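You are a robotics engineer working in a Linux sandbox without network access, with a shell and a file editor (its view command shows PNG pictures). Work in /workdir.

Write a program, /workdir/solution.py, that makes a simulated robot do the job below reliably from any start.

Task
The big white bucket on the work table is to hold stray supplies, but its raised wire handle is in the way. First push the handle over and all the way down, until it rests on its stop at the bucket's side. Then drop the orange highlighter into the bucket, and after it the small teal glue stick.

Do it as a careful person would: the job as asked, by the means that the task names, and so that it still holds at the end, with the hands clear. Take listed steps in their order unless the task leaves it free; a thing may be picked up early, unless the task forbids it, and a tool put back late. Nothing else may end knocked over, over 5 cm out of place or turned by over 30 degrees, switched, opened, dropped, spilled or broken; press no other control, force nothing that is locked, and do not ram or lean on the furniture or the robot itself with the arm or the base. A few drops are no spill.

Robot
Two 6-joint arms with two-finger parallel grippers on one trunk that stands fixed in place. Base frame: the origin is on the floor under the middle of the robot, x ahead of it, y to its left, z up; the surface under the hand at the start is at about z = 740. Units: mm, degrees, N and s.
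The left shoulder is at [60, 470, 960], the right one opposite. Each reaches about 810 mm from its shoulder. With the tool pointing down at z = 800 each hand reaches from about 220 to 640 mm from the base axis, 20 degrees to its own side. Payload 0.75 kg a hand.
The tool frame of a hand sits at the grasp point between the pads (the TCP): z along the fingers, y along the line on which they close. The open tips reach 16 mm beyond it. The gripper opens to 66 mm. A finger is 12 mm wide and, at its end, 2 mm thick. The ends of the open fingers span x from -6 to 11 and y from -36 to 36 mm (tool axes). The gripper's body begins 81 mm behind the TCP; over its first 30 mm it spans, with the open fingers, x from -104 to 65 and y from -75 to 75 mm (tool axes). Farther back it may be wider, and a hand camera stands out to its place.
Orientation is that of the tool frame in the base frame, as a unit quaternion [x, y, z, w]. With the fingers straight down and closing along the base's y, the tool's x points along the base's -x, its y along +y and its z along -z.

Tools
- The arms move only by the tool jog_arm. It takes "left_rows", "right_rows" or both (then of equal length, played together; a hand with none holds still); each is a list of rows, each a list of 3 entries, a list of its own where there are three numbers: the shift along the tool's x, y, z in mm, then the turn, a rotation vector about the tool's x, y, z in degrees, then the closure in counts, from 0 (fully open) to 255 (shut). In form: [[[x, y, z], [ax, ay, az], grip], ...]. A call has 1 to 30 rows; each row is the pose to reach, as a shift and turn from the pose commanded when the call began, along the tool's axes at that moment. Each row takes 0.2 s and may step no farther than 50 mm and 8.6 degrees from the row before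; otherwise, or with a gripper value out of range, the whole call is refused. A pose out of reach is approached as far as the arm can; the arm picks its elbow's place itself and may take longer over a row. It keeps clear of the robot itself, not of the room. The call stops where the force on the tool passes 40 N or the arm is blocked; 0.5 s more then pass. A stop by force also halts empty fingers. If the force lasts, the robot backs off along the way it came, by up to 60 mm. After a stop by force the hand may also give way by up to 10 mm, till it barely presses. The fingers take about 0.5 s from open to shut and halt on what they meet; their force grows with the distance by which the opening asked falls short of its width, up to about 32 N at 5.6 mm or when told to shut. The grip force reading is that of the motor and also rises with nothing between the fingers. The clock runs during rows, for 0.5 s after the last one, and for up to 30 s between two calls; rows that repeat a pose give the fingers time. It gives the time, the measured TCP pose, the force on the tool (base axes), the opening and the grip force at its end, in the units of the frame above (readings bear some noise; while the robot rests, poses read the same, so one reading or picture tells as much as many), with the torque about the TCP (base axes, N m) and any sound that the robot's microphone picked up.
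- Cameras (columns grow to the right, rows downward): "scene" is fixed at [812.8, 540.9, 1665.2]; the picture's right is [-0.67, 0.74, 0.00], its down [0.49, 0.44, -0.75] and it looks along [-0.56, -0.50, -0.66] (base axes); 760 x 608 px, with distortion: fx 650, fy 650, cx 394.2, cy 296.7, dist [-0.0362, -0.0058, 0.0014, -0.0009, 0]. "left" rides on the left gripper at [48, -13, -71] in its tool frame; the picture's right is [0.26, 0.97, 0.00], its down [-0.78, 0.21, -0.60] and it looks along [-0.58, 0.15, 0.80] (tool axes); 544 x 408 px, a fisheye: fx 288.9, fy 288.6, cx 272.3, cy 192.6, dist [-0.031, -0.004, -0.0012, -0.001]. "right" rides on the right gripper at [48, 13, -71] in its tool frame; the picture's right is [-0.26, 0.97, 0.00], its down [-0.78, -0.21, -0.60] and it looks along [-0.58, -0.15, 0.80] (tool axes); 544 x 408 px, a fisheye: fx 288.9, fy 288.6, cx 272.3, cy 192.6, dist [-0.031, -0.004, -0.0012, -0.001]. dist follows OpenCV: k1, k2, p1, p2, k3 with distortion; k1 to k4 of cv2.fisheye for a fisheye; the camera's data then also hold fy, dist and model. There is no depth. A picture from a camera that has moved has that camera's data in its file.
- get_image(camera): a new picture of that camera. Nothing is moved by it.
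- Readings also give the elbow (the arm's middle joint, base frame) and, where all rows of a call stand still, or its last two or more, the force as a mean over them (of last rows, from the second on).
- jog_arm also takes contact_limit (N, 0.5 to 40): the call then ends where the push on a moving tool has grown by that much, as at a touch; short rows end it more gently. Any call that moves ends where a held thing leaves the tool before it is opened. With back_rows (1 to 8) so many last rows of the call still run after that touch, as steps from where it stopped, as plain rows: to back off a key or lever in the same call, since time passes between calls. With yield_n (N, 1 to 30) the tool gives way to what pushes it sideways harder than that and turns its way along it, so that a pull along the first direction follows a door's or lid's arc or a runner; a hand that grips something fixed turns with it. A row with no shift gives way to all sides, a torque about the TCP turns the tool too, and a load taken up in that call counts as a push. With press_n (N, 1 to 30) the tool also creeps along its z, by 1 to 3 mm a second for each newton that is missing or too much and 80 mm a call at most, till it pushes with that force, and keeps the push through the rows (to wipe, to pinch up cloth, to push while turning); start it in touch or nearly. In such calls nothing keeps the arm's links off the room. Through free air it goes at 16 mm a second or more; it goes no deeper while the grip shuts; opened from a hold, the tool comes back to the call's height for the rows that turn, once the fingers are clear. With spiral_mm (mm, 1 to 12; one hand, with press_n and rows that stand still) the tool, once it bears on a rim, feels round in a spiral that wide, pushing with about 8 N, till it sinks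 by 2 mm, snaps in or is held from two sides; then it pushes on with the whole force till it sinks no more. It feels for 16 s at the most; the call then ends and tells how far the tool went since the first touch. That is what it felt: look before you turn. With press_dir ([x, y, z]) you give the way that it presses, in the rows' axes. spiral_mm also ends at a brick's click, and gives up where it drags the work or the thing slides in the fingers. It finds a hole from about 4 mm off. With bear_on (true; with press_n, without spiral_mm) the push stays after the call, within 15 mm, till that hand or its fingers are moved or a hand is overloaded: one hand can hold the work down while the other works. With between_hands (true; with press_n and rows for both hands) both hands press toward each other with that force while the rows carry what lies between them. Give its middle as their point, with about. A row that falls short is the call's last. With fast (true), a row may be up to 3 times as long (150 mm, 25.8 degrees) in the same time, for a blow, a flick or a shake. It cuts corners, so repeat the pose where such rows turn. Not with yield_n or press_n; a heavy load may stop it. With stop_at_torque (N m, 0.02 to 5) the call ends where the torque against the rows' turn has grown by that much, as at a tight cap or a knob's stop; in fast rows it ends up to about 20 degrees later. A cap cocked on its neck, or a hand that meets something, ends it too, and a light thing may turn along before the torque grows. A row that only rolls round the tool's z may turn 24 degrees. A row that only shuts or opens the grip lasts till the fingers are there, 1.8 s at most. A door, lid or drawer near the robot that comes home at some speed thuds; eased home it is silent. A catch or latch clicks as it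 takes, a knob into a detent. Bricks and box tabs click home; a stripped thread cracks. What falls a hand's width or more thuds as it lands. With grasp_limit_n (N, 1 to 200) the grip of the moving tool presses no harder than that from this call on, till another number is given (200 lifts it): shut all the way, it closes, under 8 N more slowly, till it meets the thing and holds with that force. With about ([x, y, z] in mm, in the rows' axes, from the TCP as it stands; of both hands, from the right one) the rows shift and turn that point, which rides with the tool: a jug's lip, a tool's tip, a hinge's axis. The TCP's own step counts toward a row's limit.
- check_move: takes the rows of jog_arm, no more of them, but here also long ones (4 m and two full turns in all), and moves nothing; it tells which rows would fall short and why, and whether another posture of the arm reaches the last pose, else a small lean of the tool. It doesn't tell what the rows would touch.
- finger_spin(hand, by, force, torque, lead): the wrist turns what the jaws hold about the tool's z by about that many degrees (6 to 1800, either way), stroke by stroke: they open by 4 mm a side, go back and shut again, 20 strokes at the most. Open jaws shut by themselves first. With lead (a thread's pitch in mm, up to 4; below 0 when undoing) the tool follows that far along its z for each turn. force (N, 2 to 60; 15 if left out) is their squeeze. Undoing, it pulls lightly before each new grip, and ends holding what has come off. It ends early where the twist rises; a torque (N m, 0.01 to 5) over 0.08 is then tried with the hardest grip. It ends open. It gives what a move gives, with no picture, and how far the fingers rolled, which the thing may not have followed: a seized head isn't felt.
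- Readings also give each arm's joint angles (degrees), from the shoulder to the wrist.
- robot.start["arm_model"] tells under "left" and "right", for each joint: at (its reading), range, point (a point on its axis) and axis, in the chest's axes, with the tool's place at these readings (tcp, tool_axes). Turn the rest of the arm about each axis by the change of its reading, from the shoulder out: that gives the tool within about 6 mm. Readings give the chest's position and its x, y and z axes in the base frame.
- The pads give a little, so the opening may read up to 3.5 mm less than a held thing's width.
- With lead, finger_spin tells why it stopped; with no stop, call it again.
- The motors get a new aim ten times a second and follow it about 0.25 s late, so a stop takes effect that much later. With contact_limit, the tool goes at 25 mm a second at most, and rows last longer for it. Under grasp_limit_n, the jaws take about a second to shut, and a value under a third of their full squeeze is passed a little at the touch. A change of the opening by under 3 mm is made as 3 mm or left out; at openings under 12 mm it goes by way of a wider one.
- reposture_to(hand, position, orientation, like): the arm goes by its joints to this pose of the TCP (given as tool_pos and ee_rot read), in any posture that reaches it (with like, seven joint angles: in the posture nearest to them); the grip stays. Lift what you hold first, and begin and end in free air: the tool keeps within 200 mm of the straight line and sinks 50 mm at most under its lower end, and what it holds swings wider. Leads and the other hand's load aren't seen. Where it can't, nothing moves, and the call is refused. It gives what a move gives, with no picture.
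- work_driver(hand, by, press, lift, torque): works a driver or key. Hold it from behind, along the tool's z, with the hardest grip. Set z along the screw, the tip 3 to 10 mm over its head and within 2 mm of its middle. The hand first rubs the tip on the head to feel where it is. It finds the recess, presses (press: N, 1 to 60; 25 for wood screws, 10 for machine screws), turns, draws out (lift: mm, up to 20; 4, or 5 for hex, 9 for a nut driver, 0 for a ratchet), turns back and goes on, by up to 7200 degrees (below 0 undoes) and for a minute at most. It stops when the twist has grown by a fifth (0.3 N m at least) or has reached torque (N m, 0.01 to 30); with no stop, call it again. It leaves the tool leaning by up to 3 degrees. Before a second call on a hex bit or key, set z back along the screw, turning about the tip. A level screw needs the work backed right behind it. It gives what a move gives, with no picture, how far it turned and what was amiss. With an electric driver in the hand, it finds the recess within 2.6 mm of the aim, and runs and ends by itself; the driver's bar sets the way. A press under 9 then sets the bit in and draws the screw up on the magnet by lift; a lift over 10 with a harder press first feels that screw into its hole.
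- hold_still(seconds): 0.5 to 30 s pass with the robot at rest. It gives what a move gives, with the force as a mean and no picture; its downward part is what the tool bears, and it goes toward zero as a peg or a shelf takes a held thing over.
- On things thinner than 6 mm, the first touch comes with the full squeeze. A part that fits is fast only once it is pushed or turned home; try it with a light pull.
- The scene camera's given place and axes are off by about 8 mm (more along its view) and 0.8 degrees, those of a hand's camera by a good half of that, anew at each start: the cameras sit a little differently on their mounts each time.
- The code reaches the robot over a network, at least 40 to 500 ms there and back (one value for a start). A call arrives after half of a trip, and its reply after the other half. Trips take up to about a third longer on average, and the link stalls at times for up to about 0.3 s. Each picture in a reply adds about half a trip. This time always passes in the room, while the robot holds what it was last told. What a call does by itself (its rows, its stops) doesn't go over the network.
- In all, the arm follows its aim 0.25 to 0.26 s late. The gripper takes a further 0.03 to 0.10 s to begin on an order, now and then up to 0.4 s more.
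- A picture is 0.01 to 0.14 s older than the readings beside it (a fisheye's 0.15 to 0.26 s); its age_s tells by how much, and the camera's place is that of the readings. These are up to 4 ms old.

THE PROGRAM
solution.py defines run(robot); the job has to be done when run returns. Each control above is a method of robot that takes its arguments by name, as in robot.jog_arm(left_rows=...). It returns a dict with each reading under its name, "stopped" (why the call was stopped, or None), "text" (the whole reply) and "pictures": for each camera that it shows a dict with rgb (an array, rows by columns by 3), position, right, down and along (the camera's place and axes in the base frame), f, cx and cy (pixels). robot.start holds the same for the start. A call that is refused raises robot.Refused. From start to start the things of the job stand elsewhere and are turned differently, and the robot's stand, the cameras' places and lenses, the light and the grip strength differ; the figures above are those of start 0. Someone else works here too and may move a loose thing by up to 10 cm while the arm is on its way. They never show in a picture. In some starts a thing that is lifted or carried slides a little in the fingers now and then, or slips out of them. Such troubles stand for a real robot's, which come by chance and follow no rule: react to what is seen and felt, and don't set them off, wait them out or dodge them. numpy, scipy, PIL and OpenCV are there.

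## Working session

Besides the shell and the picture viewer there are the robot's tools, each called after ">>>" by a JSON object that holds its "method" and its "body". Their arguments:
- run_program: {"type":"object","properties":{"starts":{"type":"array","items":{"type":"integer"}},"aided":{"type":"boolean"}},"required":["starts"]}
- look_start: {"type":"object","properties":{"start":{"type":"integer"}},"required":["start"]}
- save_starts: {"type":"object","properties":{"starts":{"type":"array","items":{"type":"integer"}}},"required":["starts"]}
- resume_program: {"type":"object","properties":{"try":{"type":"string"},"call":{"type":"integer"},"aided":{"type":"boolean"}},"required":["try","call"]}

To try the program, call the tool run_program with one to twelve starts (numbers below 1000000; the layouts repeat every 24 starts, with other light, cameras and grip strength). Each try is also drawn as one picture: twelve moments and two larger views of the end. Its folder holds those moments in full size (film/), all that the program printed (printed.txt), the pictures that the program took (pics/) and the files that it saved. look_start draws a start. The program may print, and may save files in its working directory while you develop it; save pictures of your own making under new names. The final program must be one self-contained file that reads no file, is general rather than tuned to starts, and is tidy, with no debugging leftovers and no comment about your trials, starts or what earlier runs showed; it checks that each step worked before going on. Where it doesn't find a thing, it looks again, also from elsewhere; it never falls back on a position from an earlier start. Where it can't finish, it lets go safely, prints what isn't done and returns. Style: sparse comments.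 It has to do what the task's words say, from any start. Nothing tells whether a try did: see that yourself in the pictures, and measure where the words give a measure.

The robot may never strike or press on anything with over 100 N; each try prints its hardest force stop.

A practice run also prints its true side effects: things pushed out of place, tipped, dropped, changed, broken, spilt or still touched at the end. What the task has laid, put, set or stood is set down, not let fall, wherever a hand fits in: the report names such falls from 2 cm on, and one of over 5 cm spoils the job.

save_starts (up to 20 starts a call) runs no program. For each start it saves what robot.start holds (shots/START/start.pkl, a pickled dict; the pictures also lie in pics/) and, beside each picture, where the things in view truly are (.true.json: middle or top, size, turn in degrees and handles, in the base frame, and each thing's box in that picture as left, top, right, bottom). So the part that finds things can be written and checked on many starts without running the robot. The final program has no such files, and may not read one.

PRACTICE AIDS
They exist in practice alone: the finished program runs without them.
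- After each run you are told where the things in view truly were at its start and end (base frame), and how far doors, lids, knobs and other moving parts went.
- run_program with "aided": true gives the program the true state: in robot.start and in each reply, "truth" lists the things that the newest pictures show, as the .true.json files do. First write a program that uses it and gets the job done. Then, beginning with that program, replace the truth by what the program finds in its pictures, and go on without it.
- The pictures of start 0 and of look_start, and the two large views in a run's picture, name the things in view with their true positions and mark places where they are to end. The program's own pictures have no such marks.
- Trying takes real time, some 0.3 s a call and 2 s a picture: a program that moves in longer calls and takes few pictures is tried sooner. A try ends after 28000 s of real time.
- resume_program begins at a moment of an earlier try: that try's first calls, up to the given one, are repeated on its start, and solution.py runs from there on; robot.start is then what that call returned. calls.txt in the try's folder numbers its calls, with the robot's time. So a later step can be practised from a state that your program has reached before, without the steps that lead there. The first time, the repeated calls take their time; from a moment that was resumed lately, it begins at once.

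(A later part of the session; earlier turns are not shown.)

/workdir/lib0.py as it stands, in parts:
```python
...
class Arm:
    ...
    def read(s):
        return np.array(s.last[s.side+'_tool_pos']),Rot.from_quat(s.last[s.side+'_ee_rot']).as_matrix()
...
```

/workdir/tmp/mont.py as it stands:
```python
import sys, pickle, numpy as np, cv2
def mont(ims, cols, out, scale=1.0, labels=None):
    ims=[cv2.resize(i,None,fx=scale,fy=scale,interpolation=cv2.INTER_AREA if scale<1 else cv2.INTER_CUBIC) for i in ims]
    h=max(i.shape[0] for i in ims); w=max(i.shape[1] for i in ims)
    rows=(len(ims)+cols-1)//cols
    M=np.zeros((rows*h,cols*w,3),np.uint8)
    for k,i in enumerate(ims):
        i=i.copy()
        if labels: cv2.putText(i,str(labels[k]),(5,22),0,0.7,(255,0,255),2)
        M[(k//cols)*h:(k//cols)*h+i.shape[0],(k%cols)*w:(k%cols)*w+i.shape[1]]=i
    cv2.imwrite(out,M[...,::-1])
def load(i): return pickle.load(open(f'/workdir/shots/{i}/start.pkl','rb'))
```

View /workdir/tmp/z.png

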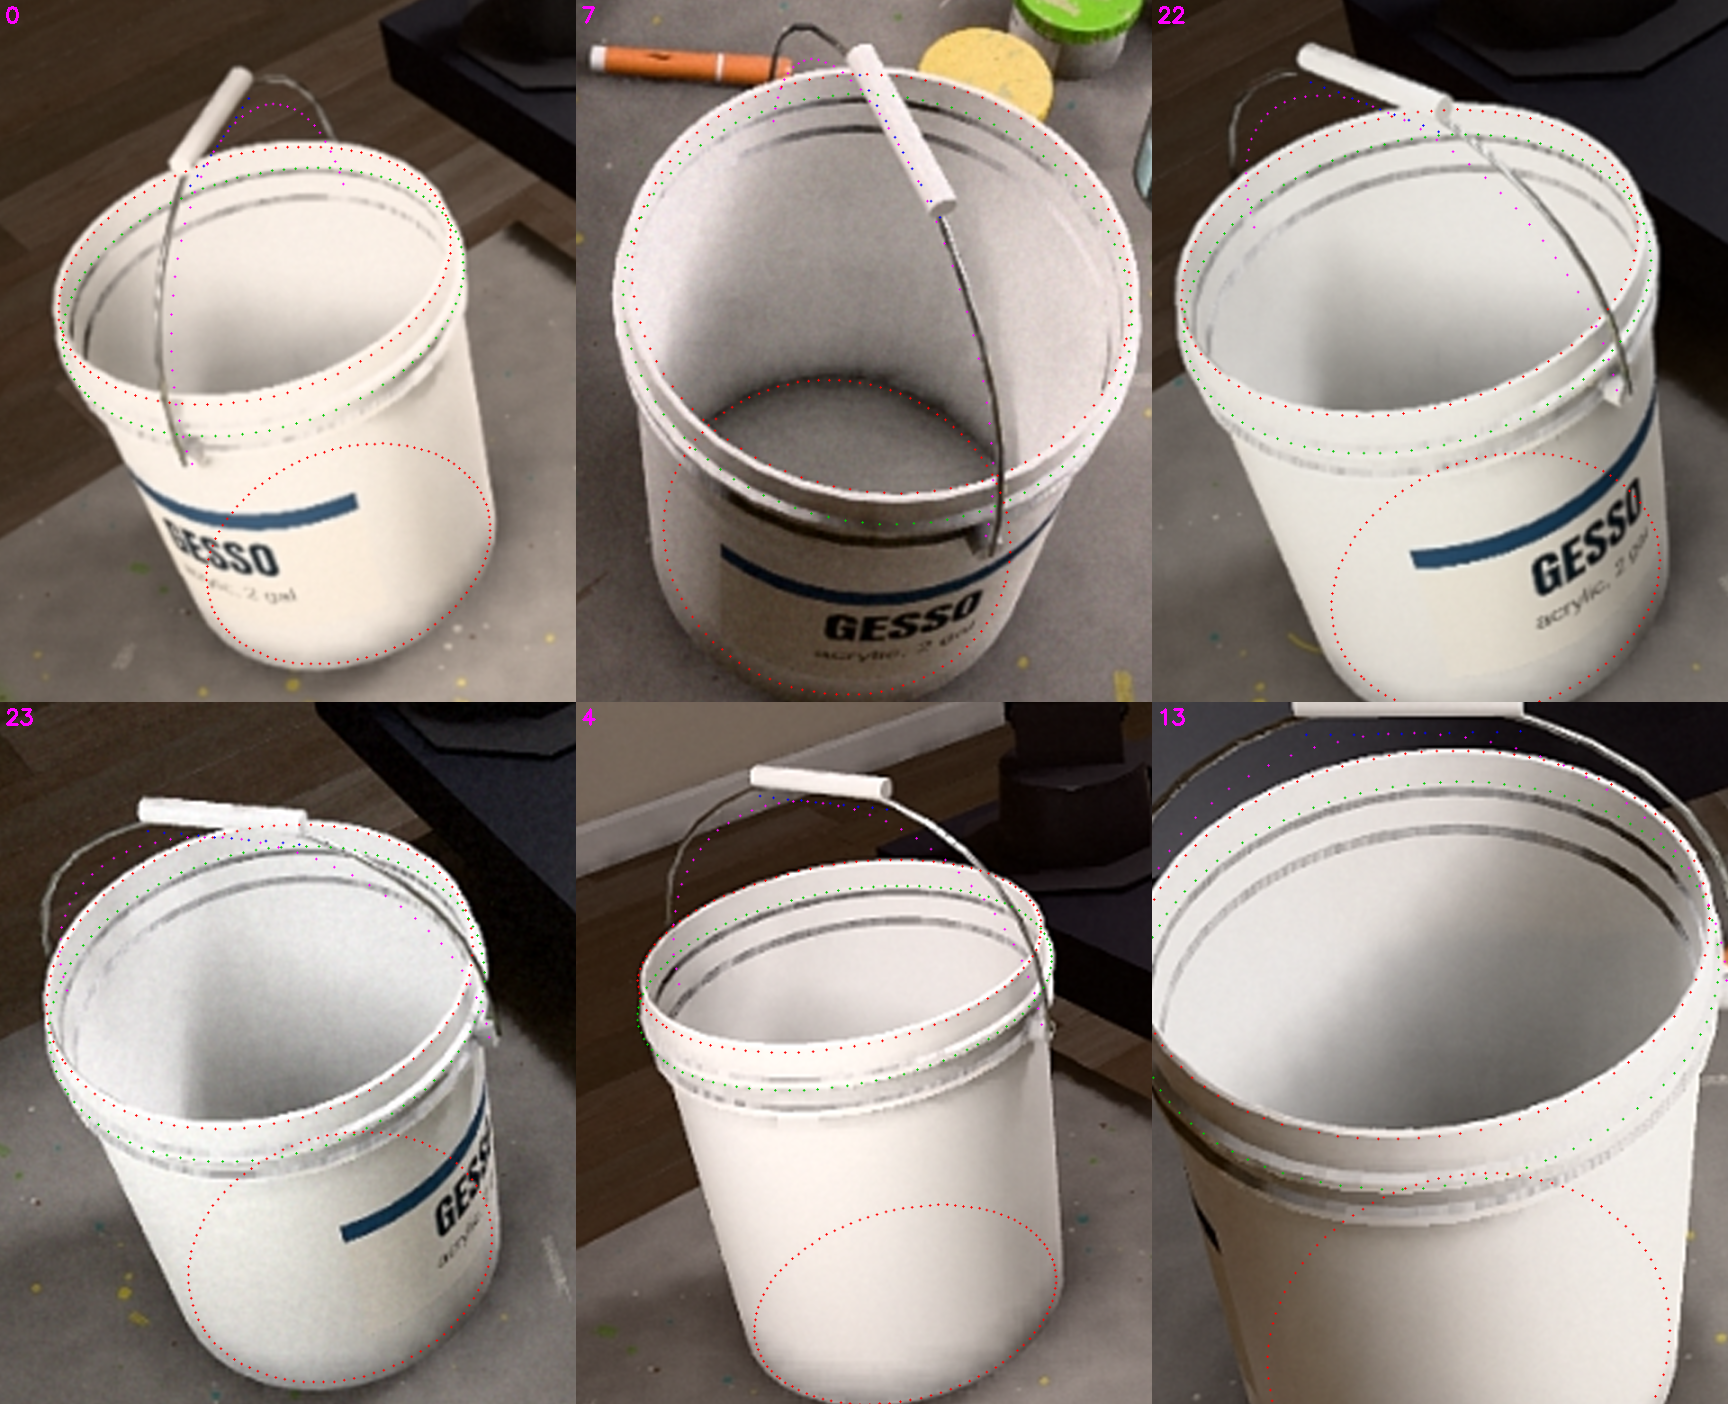

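```bash
cd /workdir; cat > src/a_head.py <<'E'
"""Fold the bucket's handle down, then drop the highlighter and the glue stick into the bucket."""
import copy
import itertools
from dataclasses import dataclass

import cv2
import numpy as np
from scipy.ndimage import map_coordinates, maximum_filter
from scipy.optimize import least_squares
from scipy.spatial.transform import Rotation

UP = np.array([0.0, 0.0, 1.0])
FLAT = np.array([1.0, 1.0, 0.0])
TABLE = 740.0

RIM_Z, RIM_R, FOOT_R = TABLE + 258, 110.0, 94.0
PIVOT_Z, WIRE_SPAN, WIRE_RISE = TABLE + 218, 120.0, 138.0
GRIP_RISE, GRIP_HALF, GRIP_R = 138.0, 40.0, 7.0
UPRIGHT, STOP = 90.0, -30.0
BAND_Z, BAND_ARC = TABLE + 150, 50.0


def unit(v):
    v = np.asarray(v, float)
    return v / (np.linalg.norm(v, axis=-1, keepdims=True) + 1e-12)


def norm(v):
    return np.linalg.norm(v, axis=-1)


def heading(degrees):
    a = np.radians(degrees)
    return np.stack([np.cos(a), np.sin(a), np.zeros_like(a)], -1)


def bearing(v):
    return np.degrees(np.arctan2(v[..., 1], v[..., 0]))


def turn(axis, degrees):
    return cv2.Rodrigues(unit(axis) * np.radians(degrees))[0]


def at_height(p, z):
    return np.array([p[0], p[1], z], float)


E
cat > src/b_view.py <<'E'
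# ---------------------------------------------------------------- cameras

class View:
    """A picture and its camera. A hand camera's tilt is uncertain, about the hand's TCP."""

    def __init__(self, picture, tcp=None):
        self.rgb = np.asarray(picture['rgb'])
        self.position = np.array(picture['position'], float)
        u, _, vt = np.linalg.svd(np.column_stack([picture['right'], picture['down'], picture['along']]))
        self.axes = u @ vt
        self.f = picture['f']
        self.matrix = np.array([[self.f, 0, picture['cx']], [0, picture.get('fy', self.f), picture['cy']], [0, 0, 1]])
        self.dist = np.array(picture.get('dist', [0] * 5), float)
        self.fisheye = picture.get('model') == 'fisheye'
        self.on_hand = tcp is not None
        self.pivot = np.array(tcp, float) if self.on_hand else self.position
        self.doubt = 3.0 if self.on_hand else 0.6
        self.white = np.log(cv2.GaussianBlur(self.rgb.min(2).astype(np.float32), (0, 0), 0.7) + 10)

    def tilted(self, degrees, lift=0.0):
        spin = cv2.Rodrigues(np.radians(np.asarray(degrees, float)))[0]
        view = copy.copy(self)
        view.axes = spin @ self.axes
        view.position = self.pivot + spin @ (self.position - self.pivot) + UP * lift
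        return view

    def project(self, points):
        x, y, z = np.moveaxis((np.asarray(points, float) - self.position) @ self.axes, -1, 0)
        k = self.dist
        if self.fisheye:
            r = np.hypot(x, y) + 1e-9
            t = np.minimum(np.arctan2(r, z), 1.45)
            gain = t * np.polyval([k[3], k[2], k[1], k[0], 1], t * t) / r
            u, v = x * gain, y * gain
        else:
            x, y = (np.clip(c / np.maximum(z, 1.0), -1.2, 1.2) for c in (x, y))
            r = x * x + y * y
            gain = np.polyval([k[4], k[1], k[0], 1], r)
            u = x * gain + 2 * k[2] * x * y + k[3] * (r + 2 * x * x)
            v = y * gain + k[2] * (r + 2 * y * y) + 2 * k[3] * x * y
        return np.stack([u, v], -1) * np.diag(self.matrix)[:2] + self.matrix[:2, 2]

    def rays(self, pixels):
        pixels = np.asarray(pixels, float).reshape(-1, 1, 2)
        if self.fisheye:
            flat = cv2.fisheye.undistortPoints(pixels, self.matrix, self.dist[:4])
        else:
            flat = cv2.undistortPoints(pixels, self.matrix, self.dist)
        return unit(np.insert(flat.reshape(-1, 2), 2, 1.0, axis=1) @ self.axes.T)

    def on_level(self, pixels, z):
        rays = self.rays(pixels)
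        return self.position + rays * (z - self.position[2]) / np.minimum(rays[:, 2:], -0.02)

    def scale(self, points):
        """Pixels to the millimetre at these points."""
        return self.f / norm(points - self.position)

    def sample(self, image, pixels):
        return map_coordinates(image, [pixels[..., 1], pixels[..., 0]], order=1, cval=np.nan)


def normals(pixels):
    along = unit(np.gradient(pixels, axis=-2))
    return np.stack([along[..., 1], -along[..., 0]], -1)


E
cat > src/c_bucket.py <<'E'
# ---------------------------------------------------------------- the bucket in a picture

def wall_radius(z):
    return FOOT_R + (z - TABLE) * 0.055


def outline(view, centres):
    """Points on the silhouette of buckets standing at centres, their pixels and outward normals."""
    centres = np.asarray(centres, float)[..., None, :] * FLAT
    to_camera = (view.position - centres) * FLAT
    facing = bearing(to_camera)
    edge = np.degrees(np.arccos(np.minimum(wall_radius(view.position[2]) / (norm(to_camera) + 1e-6), 1)))
    heights = np.linspace(TABLE + 15, PIVOT_Z - 20, 10)[:, None]
    parts = [
        centres + RIM_R * heading(facing + edge + np.linspace(0, 1, 40) * (360 - 2 * edge)) + UP * RIM_Z,
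        centres + wall_radius(heights[::-1]) * heading(facing - edge) + UP * heights[::-1],
        centres + FOOT_R * heading(facing + np.linspace(-0.9, 0.9, 12) * (edge + 0.1)) + UP * (TABLE + 4),
        centres + wall_radius(heights) * heading(facing + edge) + UP * heights,
    ]
    pixels = [view.project(part) for part in parts]
    out = np.concatenate([normals(p) * sign for p, sign in zip(pixels, (-1, 1, 1, 1))], -2)
    points, pixels = np.concatenate(parts, -2), np.concatenate(pixels, -2)
    middle = view.project(centres + UP * (PIVOT_Z - 30))
    out *= np.sign(np.sum(out * (pixels - middle), -1, keepdims=True))
    shown = (np.arange(points.shape[-2]) < 40) | (edge > 25)
    return points, pixels, out * shown[..., None]


def step_down(view, pixels, offset):
    return np.nan_to_num(view.sample(view.white, pixels - offset) - view.sample(view.white, pixels + offset))


@dataclass
class BucketSight:
    view: View
    centre: np.ndarray
    support: float


def refine_bucket(view, centre):
    def model(x):
        return view.tilted([x[2], x[3], 0], x[4]), at_height(x, 0)

    x = np.array([centre[0], centre[1], 0, 0, 0], float)
    for reach in (16, 10, 6, 4):
        points, pixels, out = outline(*model(x))
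        scale = view.scale(points)
        shifts = np.linspace(-reach, reach, 33)[:, None] * scale
        found = pixels + shifts[..., None] * out
        steps = step_down(view, found, 1.5 * out)
        best = np.argmax(np.minimum(steps, 1.5) - 0.004 * np.abs(shifts / scale), 0), np.arange(len(points))
        found, weight = found[best], np.clip(steps[best] / 0.15, 0, 1)

        def misfit(x):
            gaps = np.sum((outline(*model(x))[1] - found) * out, -1) / scale
            return np.r_[gaps * weight / 1.5, x[2:4] / view.doubt, x[4] / 5]

        fit = least_squares(misfit, x, loss='soft_l1', x_scale=[5, 5, 1, 1, 5], max_nfev=6)
        x = fit.x
    close = np.abs(fit.fun[:-3]) < 1.2 * weight
    return BucketSight(*model(x), float(np.mean(close * weight)))


def sight_bucket(view, near=None):
    """The best match of the bucket's white silhouette, or None."""
    if near is None:
        xs, ys = np.arange(250, 780, 10), np.arange(-560, 400, 10)
    else:
        xs, ys = (c + np.arange(-170, 171, 10) for c in near[:2])
    grid = np.stack(np.meshgrid(xs, ys, [0.0], indexing='ij'), -1)[:, :, 0]
    points, pixels, out = outline(view, grid)
    score = np.clip(step_down(view, pixels, 9 * view.scale(points)[..., None] * out) / 0.3, -0.5, 1).mean(-1)
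    peaks = score == maximum_filter(score, 7)
    seeds = grid[peaks][np.argsort(-score[peaks])[:3]]
    best = max((refine_bucket(view, seed) for seed in seeds), key=lambda sight: sight.support)
    return best if best.support > 0.0 else None


E
cat > build.sh <<'E'
cd /workdir; cat src/[a-z]_*.py > ${1:-tmp/sol.py}
E
mv src/kin.py src/cam.py tmp/; sh build.sh; cd tmp; cat > common.py <<'E'
from mont import *; import json, time
def truth(i):
    T={}
    for c in ['scene','left','right']:
        for o in json.load(open(f'/workdir/shots/{i}/pics/000_{c}.true.json'))['things']: T[o['name']]=o
    return T
E
cat > t1.py <<'E'
from common import *; from sol import *
F={}
for c in ['scene','right','left']:
  o=[];t=time.time()
  for i in range(40):
    s=load(i); V=View(s['pictures'][c],s.get(c+'_tool_pos')); b=sight_bucket(V)
    e=b.centre-truth(i)['gesso bucket']['centre']; F[i,c]=b
    o.append(f'{i}:{b.support:.2f}({e[0]:.0f},{e[1]:.0f})')
  print(c,round((time.time()-t)/40,2),' '.join(o))
pickle.dump(F,open('fits.pkl','wb'))
E
python3 t1.py
```

```text
scene 0.38 0:0.83(18,34) 1:0.53(19,11) 2:0.68(8,-26) 3:0.79(-11,-21) 4:0.88(4,27) 5:0.53(-29,-9) 6:0.77(-9,25) 7:0.85(15,-32) 8:0.82(19,39) 9:0.83(-7,46) 10:0.88(13,67) 11:0.86(7,30) 12:0.75(13,-16) 13:0.76(31,-13) 14:0.39(-26,-14) 15:0.74(11,-35) 16:0.83(29,41) 17:0.56(-10,-35) 18:0.33(37,507) 19:0.67(13,-12) 20:0.70(-35,-44) 21:0.73(-43,-42) 22:0.82(6,33) 23:0.75(14,47) 24:0.89(1,69) 25:0.65(-33,-58) 26:0.53(-32,43) 27:0.81(22,34) 28:0.66(21,-41) 29:0.79(-9,15) 30:0.93(14,70) 31:0.85(-5,29) 32:0.81(-21,45) 33:0.78(22,2) 34:0.86(31,79) 35:0.58(-1,-10) 36:0.71(-24,-23) 37:0.90(7,31) 38:0.86(-5,19) 39:0.80(24,48)
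right 0.35 0:0.72(-5,-17) 1:0.63(-5,-2) 2:0.48(137,-139) 3:0.39(214,-180) 4:0.47(0,-16) 5:0.32(136,-237) 6:0.58(2,14) 7:0.38(113,-351) 8:0.65(3,4) 9:0.65(-13,1) 10:0.70(-10,-10) 11:0.41(178,129) 12:0.73(-1,-8) 13:0.70(-10,-3) 14:0.83(-16,18) 15:0.38(270,-228) 16:0.67(-4,-4) 17:0.31(-120,-504) 18:0.44(103,-239) 19:0.50(-9,-23) 20:0.36(117,-486) 21:0.40(207,-241) 22:0.70(-14,5) 23:0.76(-14,-3) 24:0.40(-192,-134) 25:0.54(4,-17) 26:0.43(-224,-193) 27:0.34(76,-360) 28:0.62(-5,-7) 29:0.44(9,-8) 30:0.70(-4,14) 31:0.39(330,-253) 32:0.36(-237,-119) 33:0.57(-10,-10) 34:0.58(-27,-5) 35:0.48(-3,-17) 36:0.38(334,-302) 37:0.63(-9,-8) 38:0.62(18,-4) 39:0.53(-18,21)
left 0.34 0:0.31(172,631) 1:0.37(209,704) 2:0.33(152,542) 3:0.38(357,482) 4:0.36(87,589) 5:0.31(167,510) 6:0.28(213,524) 7:0.36(267,159) 8:0.32(168,197) 9:0.31(302,740) 10:0.34(195,655) 11:0.37(164,598) 12:0.29(-116,362) 13:0.32(259,561) 14:0.39(215,703) 15:0.29(111,517) 16:0.35(154,706) 17:0.37(177,181) 18:0.33(-218,396) 19:0.28(142,537) 20:0.35(191,193) 21:0.66(-13,24) 22:0.26(343,586) 23:0.30(288,541) 24:0.35(151,535) 25:0.29(204,689) 26:0.39(166,599) 27:0.41(318,558) 28:0.31(213,604) 29:0.38(257,495) 30:0.44(265,597) 31:0.26(252,456) 32:0.61(261,546) 33:0.31(238,782) 34:0.32(194,656) 35:0.31(48,273) 36:0.33(241,498) 37:0.25(257,550) 38:0.33(214,611) 39:0.25(-224,411)
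```

```bash
cd /workdir/tmp; cat > t2.py <<'E'
from common import *; import sol; from sol import *
res=[];S={}
for i in range(40):
    s=load(i); V=View(s['pictures']['scene']); V.doubt=0.01; b=sight_bucket(V,np.array(truth(i)['gesso bucket']['centre']))
    S[i]=b
    P,px,out=outline(b.view,b.centre); sc=V.scale(P); sh=np.linspace(-8,8,65)[:,None]*sc
    f=px+sh[...,None]*out; st=step_down(V,f,0.8*out); k=st.argmax(0); r=(sh/sc)[k,np.arange(len(P))]; r[st.max(0)<0.12]=np.nan; res.append(r)
    e=b.centre-truth(i)['gesso bucket']['centre']; print(f'{i}:{b.support:.2f}({e[0]:.0f},{e[1]:.0f},{b.view.position[2]-V.position[2]:.0f})',end=' ')
m=np.nanmedian(res,0).round(1); print(); print(m[:40],m[40:50],m[50:62],m[62:],sep='\n')
pickle.dump(S,open('fits.pkl','wb'))
E
python3 t2.py
```

```text
0:0.81(20,18,-12) 1:0.51(10,14,-23) 2:0.67(3,-6,-16) 3:0.75(5,-5,-14) 4:0.88(8,27,-1) 5:0.51(-23,-6,-37) 6:0.77(2,14,-20) 7:0.74(16,-4,-23) 8:0.81(13,26,-11) 9:0.79(-18,28,-8) 10:0.79(-17,35,-28) 11:0.85(7,25,-14) 12:0.74(13,-16,-1) 13:0.74(29,-12,-6) 14:0.76(-9,25,-29) 15:0.75(10,-25,-15) 16:0.80(20,8,-40) 17:0.55(-6,-8,-20) 18:0.31(-13,-22,9) 19:0.73(14,-17,-6) 20:0.62(-35,-25,-12) 21:0.72(-23,-0,-20) 22:0.72(5,6,-16) 23:0.69(13,25,-7) 24:0.78(2,26,-31) 25:0.64(-14,-19,-24) 26:0.47(-20,19,-35) 27:0.81(27,24,-10) 28:0.53(22,3,-15) 29:0.85(-13,-4,-15) 30:0.76(3,10,-29) 31:0.79(-3,5,-16) 32:0.79(-24,28,-19) 33:0.81(18,7,-24) 34:0.85(28,42,-30) 35:0.65(-0,-15,-13) 36:0.67(-2,-14,-14) 37:0.89(-5,11,-19) 38:0.83(-0,18,-1) 39:0.57(13,4,-25) 
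[ 2.   0.5 -0.2 -0.5 -0.5 -0.5 -0.5 -0.5 -0.2 -0.2  0.2  0.   0.2  0.2
  0.2  0.4  0.4  0.2  0.2  0.6  0.2  0.5  0.2  0.2  0.2  0.5  0.2  0.2
  0.  -0.2 -0.2 -0.5 -0.8 -0.8 -0.8 -1.2 -0.8 -0.2 -0.1  1.4]
[2.2 0.  0.2 0.5 0.8 1.2 1.8 2.  2.2 2.5]
[ 1.9  1.   0.2  0.  -0.2 -0.5 -1.  -2.  -3.  -0.2  0.6  1.8]
[2.2 2.2 1.9 1.5 1.1 1.  0.6 0.2 0.2 2.8]
```

```bash
cd /workdir; sed -i 's/TABLE + 258, 110.0, 94.0/TABLE + 258, 112.0, 97.0/' src/a_head.py; sed -i 's/(z - TABLE) \* 0.055/(z - TABLE) * 0.048/; s/centres + FOOT_R \* heading/centres + (FOOT_R - 1) * heading/; s/UP \* (TABLE + 4)/UP * (TABLE + 8)/' src/c_bucket.py; sh build.sh; cd tmp; python3 t2.py
cat > t3.py <<'E'
from common import *; import sol; from sol import *
S=pickle.load(open('fits.pkl','rb'))
# mean picture of the handle's plane and of the label's wall
A=[];B=[];W=[]
for i,b in S.items():
    if b.support<0.6: continue
    ax=unit(truth(i)['lower bucket bail']['axis']); d=unit(b.view.position-b.centre-UP*1000)
    U,Z=np.meshgrid(np.arange(-150,150,.5),np.arange(1130,930,-.5))
    if abs(d@np.cross(ax,UP))>0.35:
        g=b.view.sample(b.view.white,b.view.project(b.centre+U[...,None]*ax+Z[...,None]*UP)); g=np.nan_to_num(g).astype(np.float32)
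        A.append(np.minimum(np.abs(g-cv2.medianBlur((g*40).astype(np.uint8),31)/40),0.3))
    U,Z=np.meshgrid(np.arange(-100,100,1/3),np.arange(990,740,-1.))
    n=heading(U+bearing(ax)); g=b.view.sample(b.view.white,b.view.project(b.centre+wall_radius(Z)[...,None]*n+Z[...,None]*UP))
    g[(n@unit(d*FLAT))<0.4]=np.nan; g-=np.nanmedian(g[60:],0); B.append(g)
a=np.mean(A,0); b=np.nan_to_num(np.nanmean(B,0))
for th in range(0,91,10):
    r=np.arange(105,160,.5); v=sum(map_coordinates(a,[(1130-958-r*np.sin(np.radians(th)))*2,(150+s*r*np.cos(np.radians(th)))*2],order=1) for s in (1,-1)); print(th,r[v.argmax()],end='; ')
print(); print('band z',990-np.where(b[:,380:420].mean(1)<-0.4)[0]); print('az',np.where(b[95:105].mean(0)<-0.4)[0][[0,-1]]/3-100)
im=np.vstack([a/a.max()*255,np.clip(b*120+200,0,255)]).astype(np.uint8); cv2.imwrite('z.png',im)
E
python3 t3.py 2>/dev/null
```

```text
0:0.85(17,11,-4) 1:0.48(1,13,-13) 2:0.65(1,3,-3) 3:0.80(9,-1,-5) 4:0.86(5,23,3) 5:0.50(-17,-2,-28) 6:0.84(6,7,-12) 7:0.82(15,3,-12) 8:0.90(10,18,-3) 9:0.80(-17,19,1) 10:0.78(-20,26,-18) 11:0.97(5,18,-9) 12:0.74(9,-12,10) 13:0.72(21,-10,2) 14:0.81(-13,15,-22) 15:0.72(8,-14,-5) 16:0.94(17,2,-31) 17:0.52(-2,-3,-12) 18:0.29(-17,-24,6) 19:0.55(9,-17,0) 20:0.64(-30,-19,-3) 21:0.80(-21,8,-10) 22:0.65(-3,-9,-1) 23:0.83(11,22,-2) 24:0.92(1,18,-20) 25:0.67(-9,-12,-13) 26:0.76(-13,6,-13) 27:0.88(25,19,-4) 28:0.57(17,8,-6) 29:0.93(-14,-5,-13) 30:0.90(1,2,-19) 31:0.82(-5,-1,-10) 32:0.85(-22,17,-9) 33:0.82(13,8,-16) 34:0.96(25,33,-19) 35:0.72(-1,-7,-2) 36:0.62(3,-8,-2) 37:0.93(-9,5,-11) 38:0.90(-3,11,4) 39:0.89(13,8,-26) 
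[ 1.5  0.  -0.8 -1.2 -1.  -1.  -0.7 -0.5  0.   0.   0.2  0.2  0.5  0.5
  0.5  0.5  0.5  0.5  0.5  0.9  0.8  1.   0.8  0.8  1.   0.8  0.5  0.5
  0.2  0.  -0.2 -0.2 -0.6 -0.8 -1.  -1.2 -1.2 -1.2 -0.2  0.8]
[ 2.5 -0.2 -0.5 -0.5 -0.2 -0.1  0.   0.2  0.4  0.5]
[ 1.8  1.5  1.6  1.5  1.5  1.5  1.   0.  -0.5  1.2  1.2  1.5]
[ 0.5  0.5  0.5  0.2  0.  -0.2 -0.2 -0.2 -0.2  2.2]
0 120.0; 10 110.0; 20 125.0; 30 129.0; 40 132.5; 50 135.0; 60 136.5; 70 138.5; 80 133.5; 90 126.5; 
band z [903 902 901 900 899 898 897 896 895 894 893 892 891 890 753 752 751 750
 749 748 747 746 745 744 743 742 741]
az [-59.66666667  39.        ]
```

View /workdir/tmp/z.png

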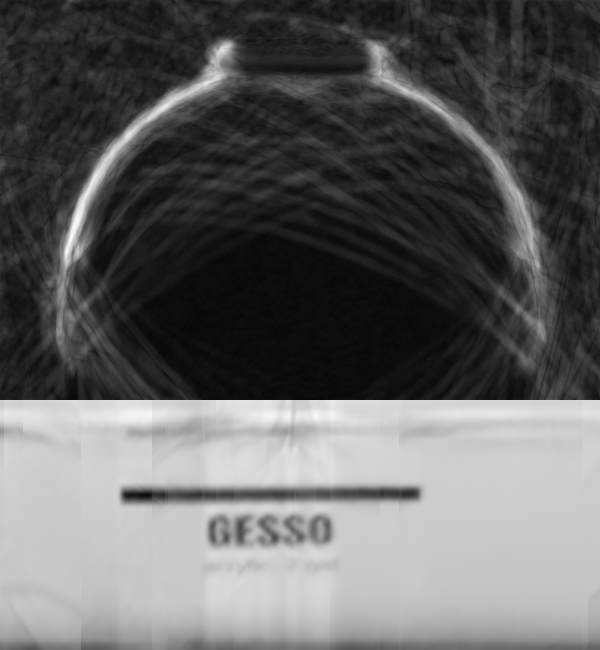

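```bash
cd /workdir; python3 - <<'E'
import re
p='src/a_head.py'; s=open(p).read()
s=s.replace("TABLE + 258, 112.0, 97.0","TABLE + 258, 111.5, 97.5")
s=s.replace("PIVOT_Z, WIRE_SPAN, WIRE_RISE = TABLE + 218, 120.0, 138.0","PIVOT_Z, WIRE_SPAN, WIRE_RISE = TABLE + 218, 120.5, 140.0")
s=s.replace("GRIP_RISE, GRIP_HALF, GRIP_R = 138.0, 40.0, 7.0","GRIP_RISE, GRIP_HALF, GRIP_R = 143.0, 40.0, 7.5")
s=s.replace("BAND_Z, BAND_ARC = TABLE + 150, 50.0","BAND_Z, BAND_ARC = TABLE + 156, (-56.0, 36.0)")
open(p,'w').write(s)
p='src/c_bucket.py'; s=open(p).read()
s+='''def handle_shape(centre, yaw, angle):
    """Points along the two wire legs and the grip. The label is at yaw; the handle folds to its left."""
    axis = heading(yaw)
    rise = heading(yaw + 90) * np.cos(np.radians(angle)) + UP * np.sin(np.radians(angle))
    t = np.radians(np.linspace(14, 70, 16))[:, None]
    radius = WIRE_SPAN + (WIRE_RISE - WIRE_SPAN) * np.sin(t) ** 1.2
    legs = [radius * (side * np.cos(t) * axis + np.sin(t) * rise) for side in (1, -1)]
    grip = GRIP_RISE * rise + np.linspace(-0.9, 0.9, 16)[:, None] * GRIP_HALF * axis
    return at_height(centre, PIVOT_Z) + np.array(legs + [grip])


def behind_bucket(view, centre, points):
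    ahead = points[..., None, :] + unit(view.position - points)[..., None, :] * np.arange(10, 300, 12)[:, None]
    return np.any((ahead[..., 2] < RIM_Z) & (norm((ahead - centre) * FLAT) < wall_radius(ahead[..., 2]) + 2), -1)


def handle_match(sight, yaws, angles):
    """For each yaw and angle: the handle's points that the picture confirms, and those that it could."""
    view = sight.view
    points = np.array([handle_shape(sight.centre, yaw, angle) for yaw, angle in np.broadcast(yaws, angles)])
    pixels = view.project(points)
    across = normals(pixels)
    scale = view.scale(points)[..., None]
    is_grip = np.array([False, False, True])[:, None]
    flank = across * np.where(is_grip[..., None], (GRIP_R + 2) * scale + 1, 2 * scale + 1.3)
    found = []
    for shift in (-3, -1.5, 0, 1.5, 3):
        middle = pixels + shift * scale * across
        here = view.sample(view.white, middle)
        left, right = (here - view.sample(view.white, middle + side * flank) for side in (1, -1))
        line = np.maximum(np.minimum(left, right), np.minimum(-left, -right))
        bar = np.minimum(left, right) * 0.6 + np.maximum(left, right) * 0.15
        found.append(np.clip(np.nan_to_num(np.where(is_grip, bar, line)) / 0.1, 0, 1))
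    seen = np.isfinite(view.sample(view.white, pixels)) & ~behind_bucket(view, sight.centre, points)
    return (np.array(found) * seen).sum(-1).max(0).sum(-1), seen.sum((-1, -2))


def label_votes(sight, yaw):
    """Places on the wall that show the label's dark band at this yaw, less those that are bare."""
    view = sight.view
    around = heading(yaw + np.linspace(*BAND_ARC, 24))
    heights = BAND_Z + np.arange(-16, 17, 2.0)[:, None, None]
    points = sight.centre + wall_radius(heights) * around + UP * heights
    wall = view.sample(view.white, view.project(points))
    facing = np.sum(unit(view.position - points[8]) * around, -1) > 0.25
    rim = np.nanmedian(view.sample(view.white, view.project(sight.centre + heading(np.arange(0, 360, 6.0))
                                                            * (RIM_R - 3) + UP * (RIM_Z - 4))))
    lit = np.maximum(wall[0], wall[-1])
    depth = np.minimum(wall[:3].max(0), wall[-3:].max(0)) - wall[3:-3].min(0)
    clear = facing & (lit > rim - 1.0)
    return int(np.sum(clear & (depth > 0.4)) * 2 - np.sum(clear & (np.ptp(wall, axis=0) < 0.2)))


'''
open(p,'w').write(s)
E
sh build.sh; cd tmp; cat > t4.py <<'E'
from common import *; from sol import *
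import warnings; warnings.simplefilter('ignore')
ys=np.arange(0,180,2.)
for c in ['scene','right']:
  o=[];t=time.time()
  for i in range(40):
    s=load(i); V=View(s['pictures'][c],s.get(c+'_tool_pos')); b=sight_bucket(V)
    T=truth(i); e=b.centre-T['gesso bucket']['centre']; y0=bearing(np.array(T['lower bucket bail']['axis']))
    if norm(e[:2])>60: o.append(f'{i}:{b.support:.2f} BAD'); continue
    f,n=handle_match(b,ys,90); k=f.argmax(); dy=(ys-ys[k]+90)%180-90
    err=(ys[k]-y0+90)%180-90
    o.append(f'{i}:{b.support:.2f}({e[0]:.0f},{e[1]:.0f}) y{err:.0f} {f[k]:.0f}/{f[abs(dy)>20].max():.0f} L{label_votes(b,y0+err)}/{label_votes(b,y0+err+180)}')
  print(c,round((time.time()-t)/40,2),' | '.join(o))
E
python3 t4.py
```

```text
scene 0.35 0:0.92(12,15) y1 44/17 L34/0 | 1:0.61(4,10) y-5 41/23 L10/-1 | 2:0.68(2,-9) y-3 42/17 L0/0 | 3:0.77(2,-1) y-1 46/20 L0/-12 | 4:0.85(0,22) y-4 44/25 L0/-18 | 5:0.47(-26,-5) y1 30/18 L2/-6 | 6:0.85(-2,12) y2 38/25 L18/-1 | 7:0.85(11,-14) y-2 44/13 L16/0 | 8:0.92(13,17) y6 46/25 L6/-7 | 9:0.91(-3,22) y0 43/16 L0/-21 | 10:0.93(3,37) y-2 36/14 L0/-24 | 11:0.96(7,21) y0 42/11 L0/-24 | 12:0.76(11,-14) y-1 39/11 L0/0 | 13:0.72(18,-7) y1 45/22 L0/-8 | 14:0.88(-13,11) y-1 42/20 L0/-20 | 15:0.77(8,-18) y-1 44/22 L0/-7 | 16:0.90(15,12) y0 31/21 L0/-20 | 17:0.62(-1,-18) y2 34/16 L0/-13 | 18:0.34 BAD | 19:0.71(0,-7) y-3 38/22 L0/-7 | 20:0.80(-20,-24) y-2 38/24 L0/-24 | 21:0.85(-23,-9) y-0 44/21 L0/-20 | 22:0.92(-4,10) y-0 42/19 L38/0 | 23:0.82(5,25) y-0 42/22 L28/0 | 24:0.93(-6,26) y1 41/20 L26/0 | 25:0.69(-16,-22) y1 41/27 L0/-13 | 26:0.43(-21,15) y1 30/18 L2/-8 | 27:0.89(23,17) y3 41/23 L20/0 | 28:0.66(19,-29) y-2 36/24 L0/0 | 29:0.94(-12,3) y1 41/18 L38/0 | 30:0.93(7,23) y2 30/25 L38/0 | 31:0.96(-11,11) y-2 43/23 L0/-15 | 32:0.85(-17,24) y-2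 43/24 L0/-16 | 33:0.88(8,7) y0 40/21 L24/0 | 34:0.92(25,45) y2 44/14 L0/-24 | 35:0.72(2,-6) y0 38/25 L16/0 | 36:0.78(-10,-6) y3 39/18 L6/0 | 37:0.94(-5,7) y-1 36/19 L0/-24 | 38:0.93(-8,7) y-1 40/17 L0/-21 | 39:0.90(18,13) y1 41/14 L40/0
right 0.29 0:0.71(4,-18) y-1 32/21 L0/-12 | 1:0.58(0,-2) y1 25/17 L0/0 | 2:0.50 BAD | 3:0.44 BAD | 4:0.54(6,-17) y-6 25/20 L0/0 | 5:0.48 BAD | 6:0.61(13,11) y-2 23/21 L0/-6 | 7:0.37 BAD | 8:0.71(16,3) y2 37/22 L0/-16 | 9:0.65(-6,-2) y-2 33/20 L0/-11 | 10:0.67(-2,-11) y-6 35/24 L6/0 | 11:0.44(57,-7) y30 14/13 L0/0 | 12:0.68(4,-6) y-3 28/18 L4/0 | 13:0.70(-5,-3) y-1 32/22 L0/0 | 14:0.88(-10,15) y1 43/26 L0/-8 | 15:0.34 BAD | 16:0.60(-1,-1) y8 34/22 L0/-2 | 17:0.44 BAD | 18:0.49 BAD | 19:0.49(-6,-25) y-5 43/20 L12/0 | 20:0.40 BAD | 21:0.38 BAD | 22:0.66(-11,5) y6 26/18 L0/0 | 23:0.76(-11,-3) y-0 33/17 L0/0 | 24:0.40 BAD | 25:0.60(16,-15) y3 28/24 L-1/-2 | 26:0.37 BAD | 27:0.49 BAD | 28:0.65(6,-10) y-8 22/19 L0/0 | 29:0.39(20,-7) y-3 17/17 L0/0 | 30:0.62(0,14) y0 36/16 L0/0 | 31:0.29 BAD | 32:0.32 BAD | 33:0.64(-4,-12) y-4 37/24 L0/-11 | 34:0.78(-5,-8) y-2 43/28 L0/0 | 35:0.43(9,-19) y-6 19/17 L0/0 | 36:0.39 BAD | 37:0.59(-3,-9) y3 30/22 L0/0 | 38:0.67(24,-5) y1 31/25 L0/-3 | 39:0.42(-18,22) y43 19/18 L-1/0
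```

```bash
cd /workdir/tmp; cat > t5.py <<'E'
from common import *; from sol import *
def box(x,y,z): return np.array(list(itertools.product(x,y,z)),float)
def parts(w):
    h=w/2
    P=[np.vstack([box((-6,11),(s*h,s*(h+3)),(16,)),box((-16,24),(s*h,s*(h+40)),(-50,)),box((-22,30),(s*h,s*(h+42)),(-81,))]) for s in (1,-1)]
    P+=[box((-40,40),(-75,75),(-81,-111)),box((-115,-40),(-25,25),(-81,-135)),box((35,65),(-28,28),(-65,-105)),box((-35,35),(-40,40),(-111,-220))]
    return P
ims=[]
for i,side in [(9,'right'),(19,'right'),(13,'right'),(22,'right'),(6,'right'),(21,'left'),(15,'left'),(12,'right')]:
    s=load(i); V=View(s['pictures']['scene']); p=np.array(s[side+'_tool_pos']); R=Rotation.from_quat(s[side+'_ee_rot']).as_matrix()
    S=3; im=cv2.resize((255*(V.rgb/255.)**0.45).astype(np.uint8),None,fx=S,fy=S,interpolation=cv2.INTER_CUBIC)
    for P in parts(66):
        cv2.polylines(im,[cv2.convexHull((V.project(p+P@R.T)*S).astype(np.int32))],True,(255,0,0),1)
    u=V.project(p+UP*90)*S; r=int(V.scale(p)*S*190); x,y=u.astype(int)
    im=cv2.copyMakeBorder(im,600,600,600,600,0); ims.append(cv2.resize(im[y-r+600:y+r+600,x-r+600:x+r+600],(450,450),interpolation=cv2.INTER_AREA))
for i,side in [(0,'left'),(7,'left'),(0,'right'),(7,'right')]:
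    s=load(i); V=View(s['pictures'][side]); p=np.array(s[side+'_tool_pos']); R=Rotation.from_quat(s[side+'_ee_rot']).as_matrix()
    im=(255*(V.rgb/255.)**0.6).astype(np.uint8)
    for P in parts(66)[:2]:
        Q=np.array([a+(b-a)*t for a in P for b in P for t in np.linspace(0,1,8)])
        for u in V.project(p+Q@R.T): cv2.circle(im,tuple(u.astype(int)),1,(255,0,0),-1)
    ims.append(cv2.resize(im,(450,338)))
mont(ims,4,'z.png')
# platform corners
for i,uv in [(0,[(205,213),(337,150)]),(22,[(161,225),(310,149)])]:
    V=View(load(i)['pictures']['scene'])
    for z in (800,833,860): print(i,z,V.on_level(uv,z).round())
E
python3 t5.py
```

```text
0 800 [[ 165. -643.  800.]
 [-253. -627.  800.]]
0 833 [[ 190. -597.  833.]
 [-212. -582.  833.]]
0 860 [[ 210. -561.  860.]
 [-179. -546.  860.]]
22 800 [[ 137. -669.  800.]
 [-274. -660.  800.]]
22 833 [[ 160. -624.  833.]
 [-234. -616.  833.]]
22 860 [[ 180. -588.  860.]
 [-202. -580.  860.]]
```

View /workdir/tmp/z.png

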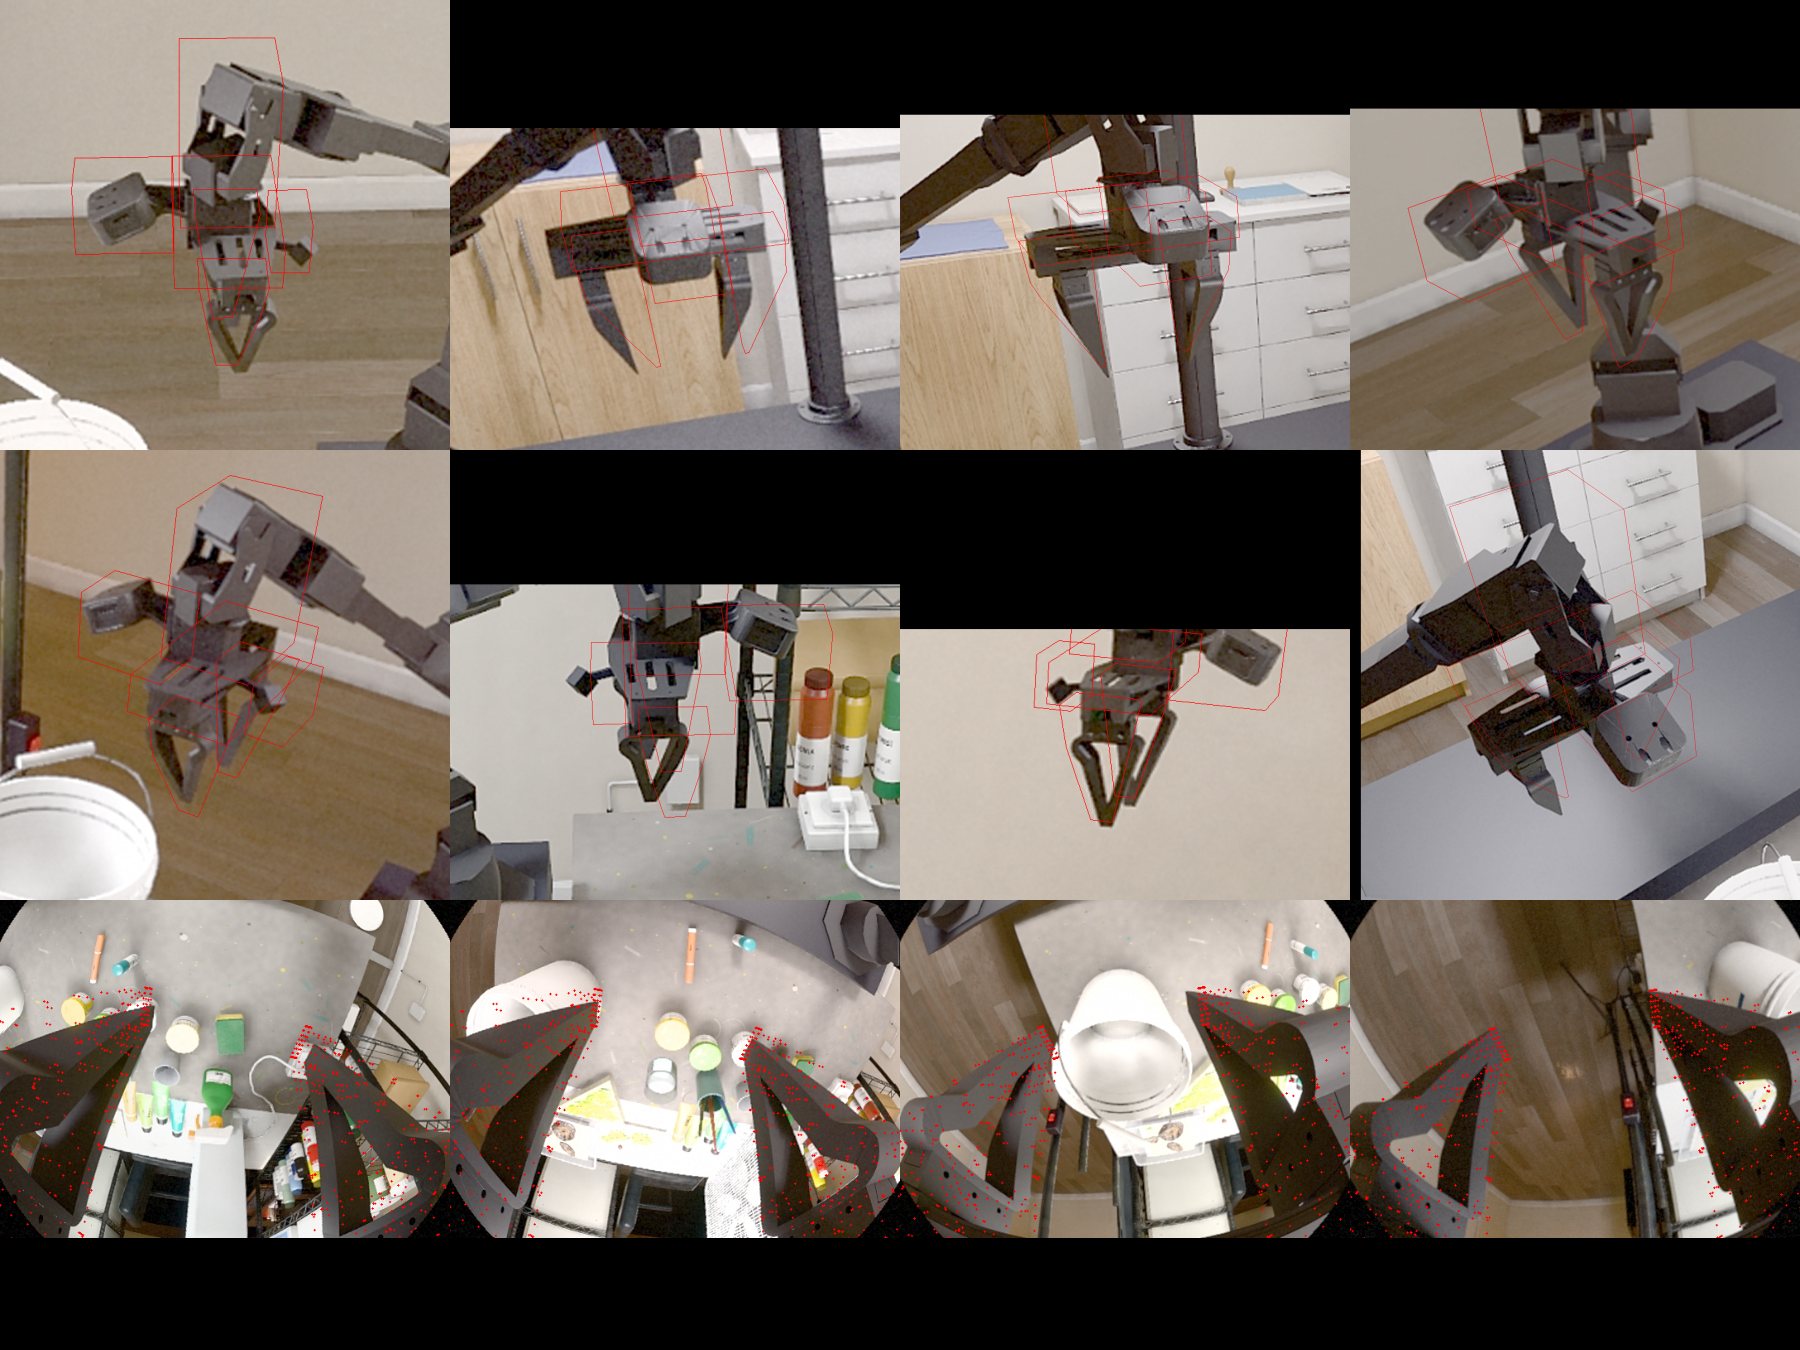

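```bash
cd /workdir/tmp; cat > t6.py <<'E'
from common import *; from sol import *
out={}
crops=[]
for c in ['scene','left']:
  for i in range(40):
    im=load(i)['pictures'][c]['rgb']; hsv=cv2.cvtColor(im.astype(np.float32)/255,cv2.COLOR_RGB2HSV)
    T={o['name']:o for o in json.load(open(f'../shots/{i}/pics/000_{c}.true.json'))['things']}
    for n,(lo,hi) in [('highlighter',(0,45)),('glue stick',(150,220))]:
        if 'box' not in T.get(n,{}): continue
        b=np.maximum(T[n]['box'],0); h=hsv[b[1]:b[3],b[0]:b[2]].reshape(-1,3); m=h[(h[:,0]>lo)&(h[:,0]<hi)&(h[:,2]>0.12)]
        if len(m)<10: continue
        m=m[m[:,1]>0.75*np.percentile(m[:,1],97)]
        out.setdefault((c,n),[]).append([*np.median(m,0),*np.median(h[h[:,1]<np.percentile(h[:,1],40)],0)[1:]])
        if c=='scene' and i in (2,4,7,13,19,22):
            x,y=(b[0]+b[2])//2,(b[1]+b[3])//2; crops.append(cv2.resize(im[y-45:y+45,x-45:x+45],(270,270),interpolation=cv2.INTER_CUBIC))
for k,v in out.items(): print(k,len(v)); print(np.percentile(v,[0,10,50,90,100],axis=0).round(2).T)
mont(crops,6,'z.png')
E
python3 t6.py
```

```text
('scene', 'highlighter') 40
[[19.18 21.28 22.86 24.97 25.38]
 [ 0.51  0.61  0.71  0.8   0.87]
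 [ 0.42  0.56  0.73  0.88  0.97]
 [ 0.03  0.06  0.11  0.22  0.49]
 [ 0.26  0.3   0.46  0.57  0.67]]
('scene', 'glue stick') 40
[[1.7458e+02 1.7993e+02 1.8276e+02 1.8816e+02 1.8897e+02]
 [6.3000e-01 7.0000e-01 7.8000e-01 8.6000e-01 9.3000e-01]
 [2.8000e-01 3.0000e-01 4.1000e-01 5.4000e-01 6.4000e-01]
 [3.0000e-02 4.0000e-02 6.0000e-02 1.1000e-01 1.3000e-01]
 [4.2000e-01 4.9000e-01 5.8000e-01 7.8000e-01 8.5000e-01]]
('left', 'highlighter') 40
[[18.7  20.25 21.8  23.84 25.5 ]
 [ 0.35  0.54  0.64  0.74  0.81]
 [ 0.34  0.58  0.81  0.9   0.98]
 [ 0.    0.03  0.09  0.16  0.19]
 [ 0.    0.4   0.5   0.6   0.68]]
('left', 'glue stick') 37
[[1.7268e+02 1.7653e+02 1.8111e+02 1.8775e+02 1.9000e+02]
 [5.9000e-01 6.4000e-01 7.8000e-01 8.7000e-01 8.9000e-01]
 [2.1000e-01 2.4000e-01 3.3000e-01 5.5000e-01 7.9000e-01]
 [2.0000e-02 3.0000e-02 8.0000e-02 1.4000e-01 1.7000e-01]
 [3.0000e-01 4.1000e-01 5.4000e-01 6.2000e-01 6.9000e-01]]
```

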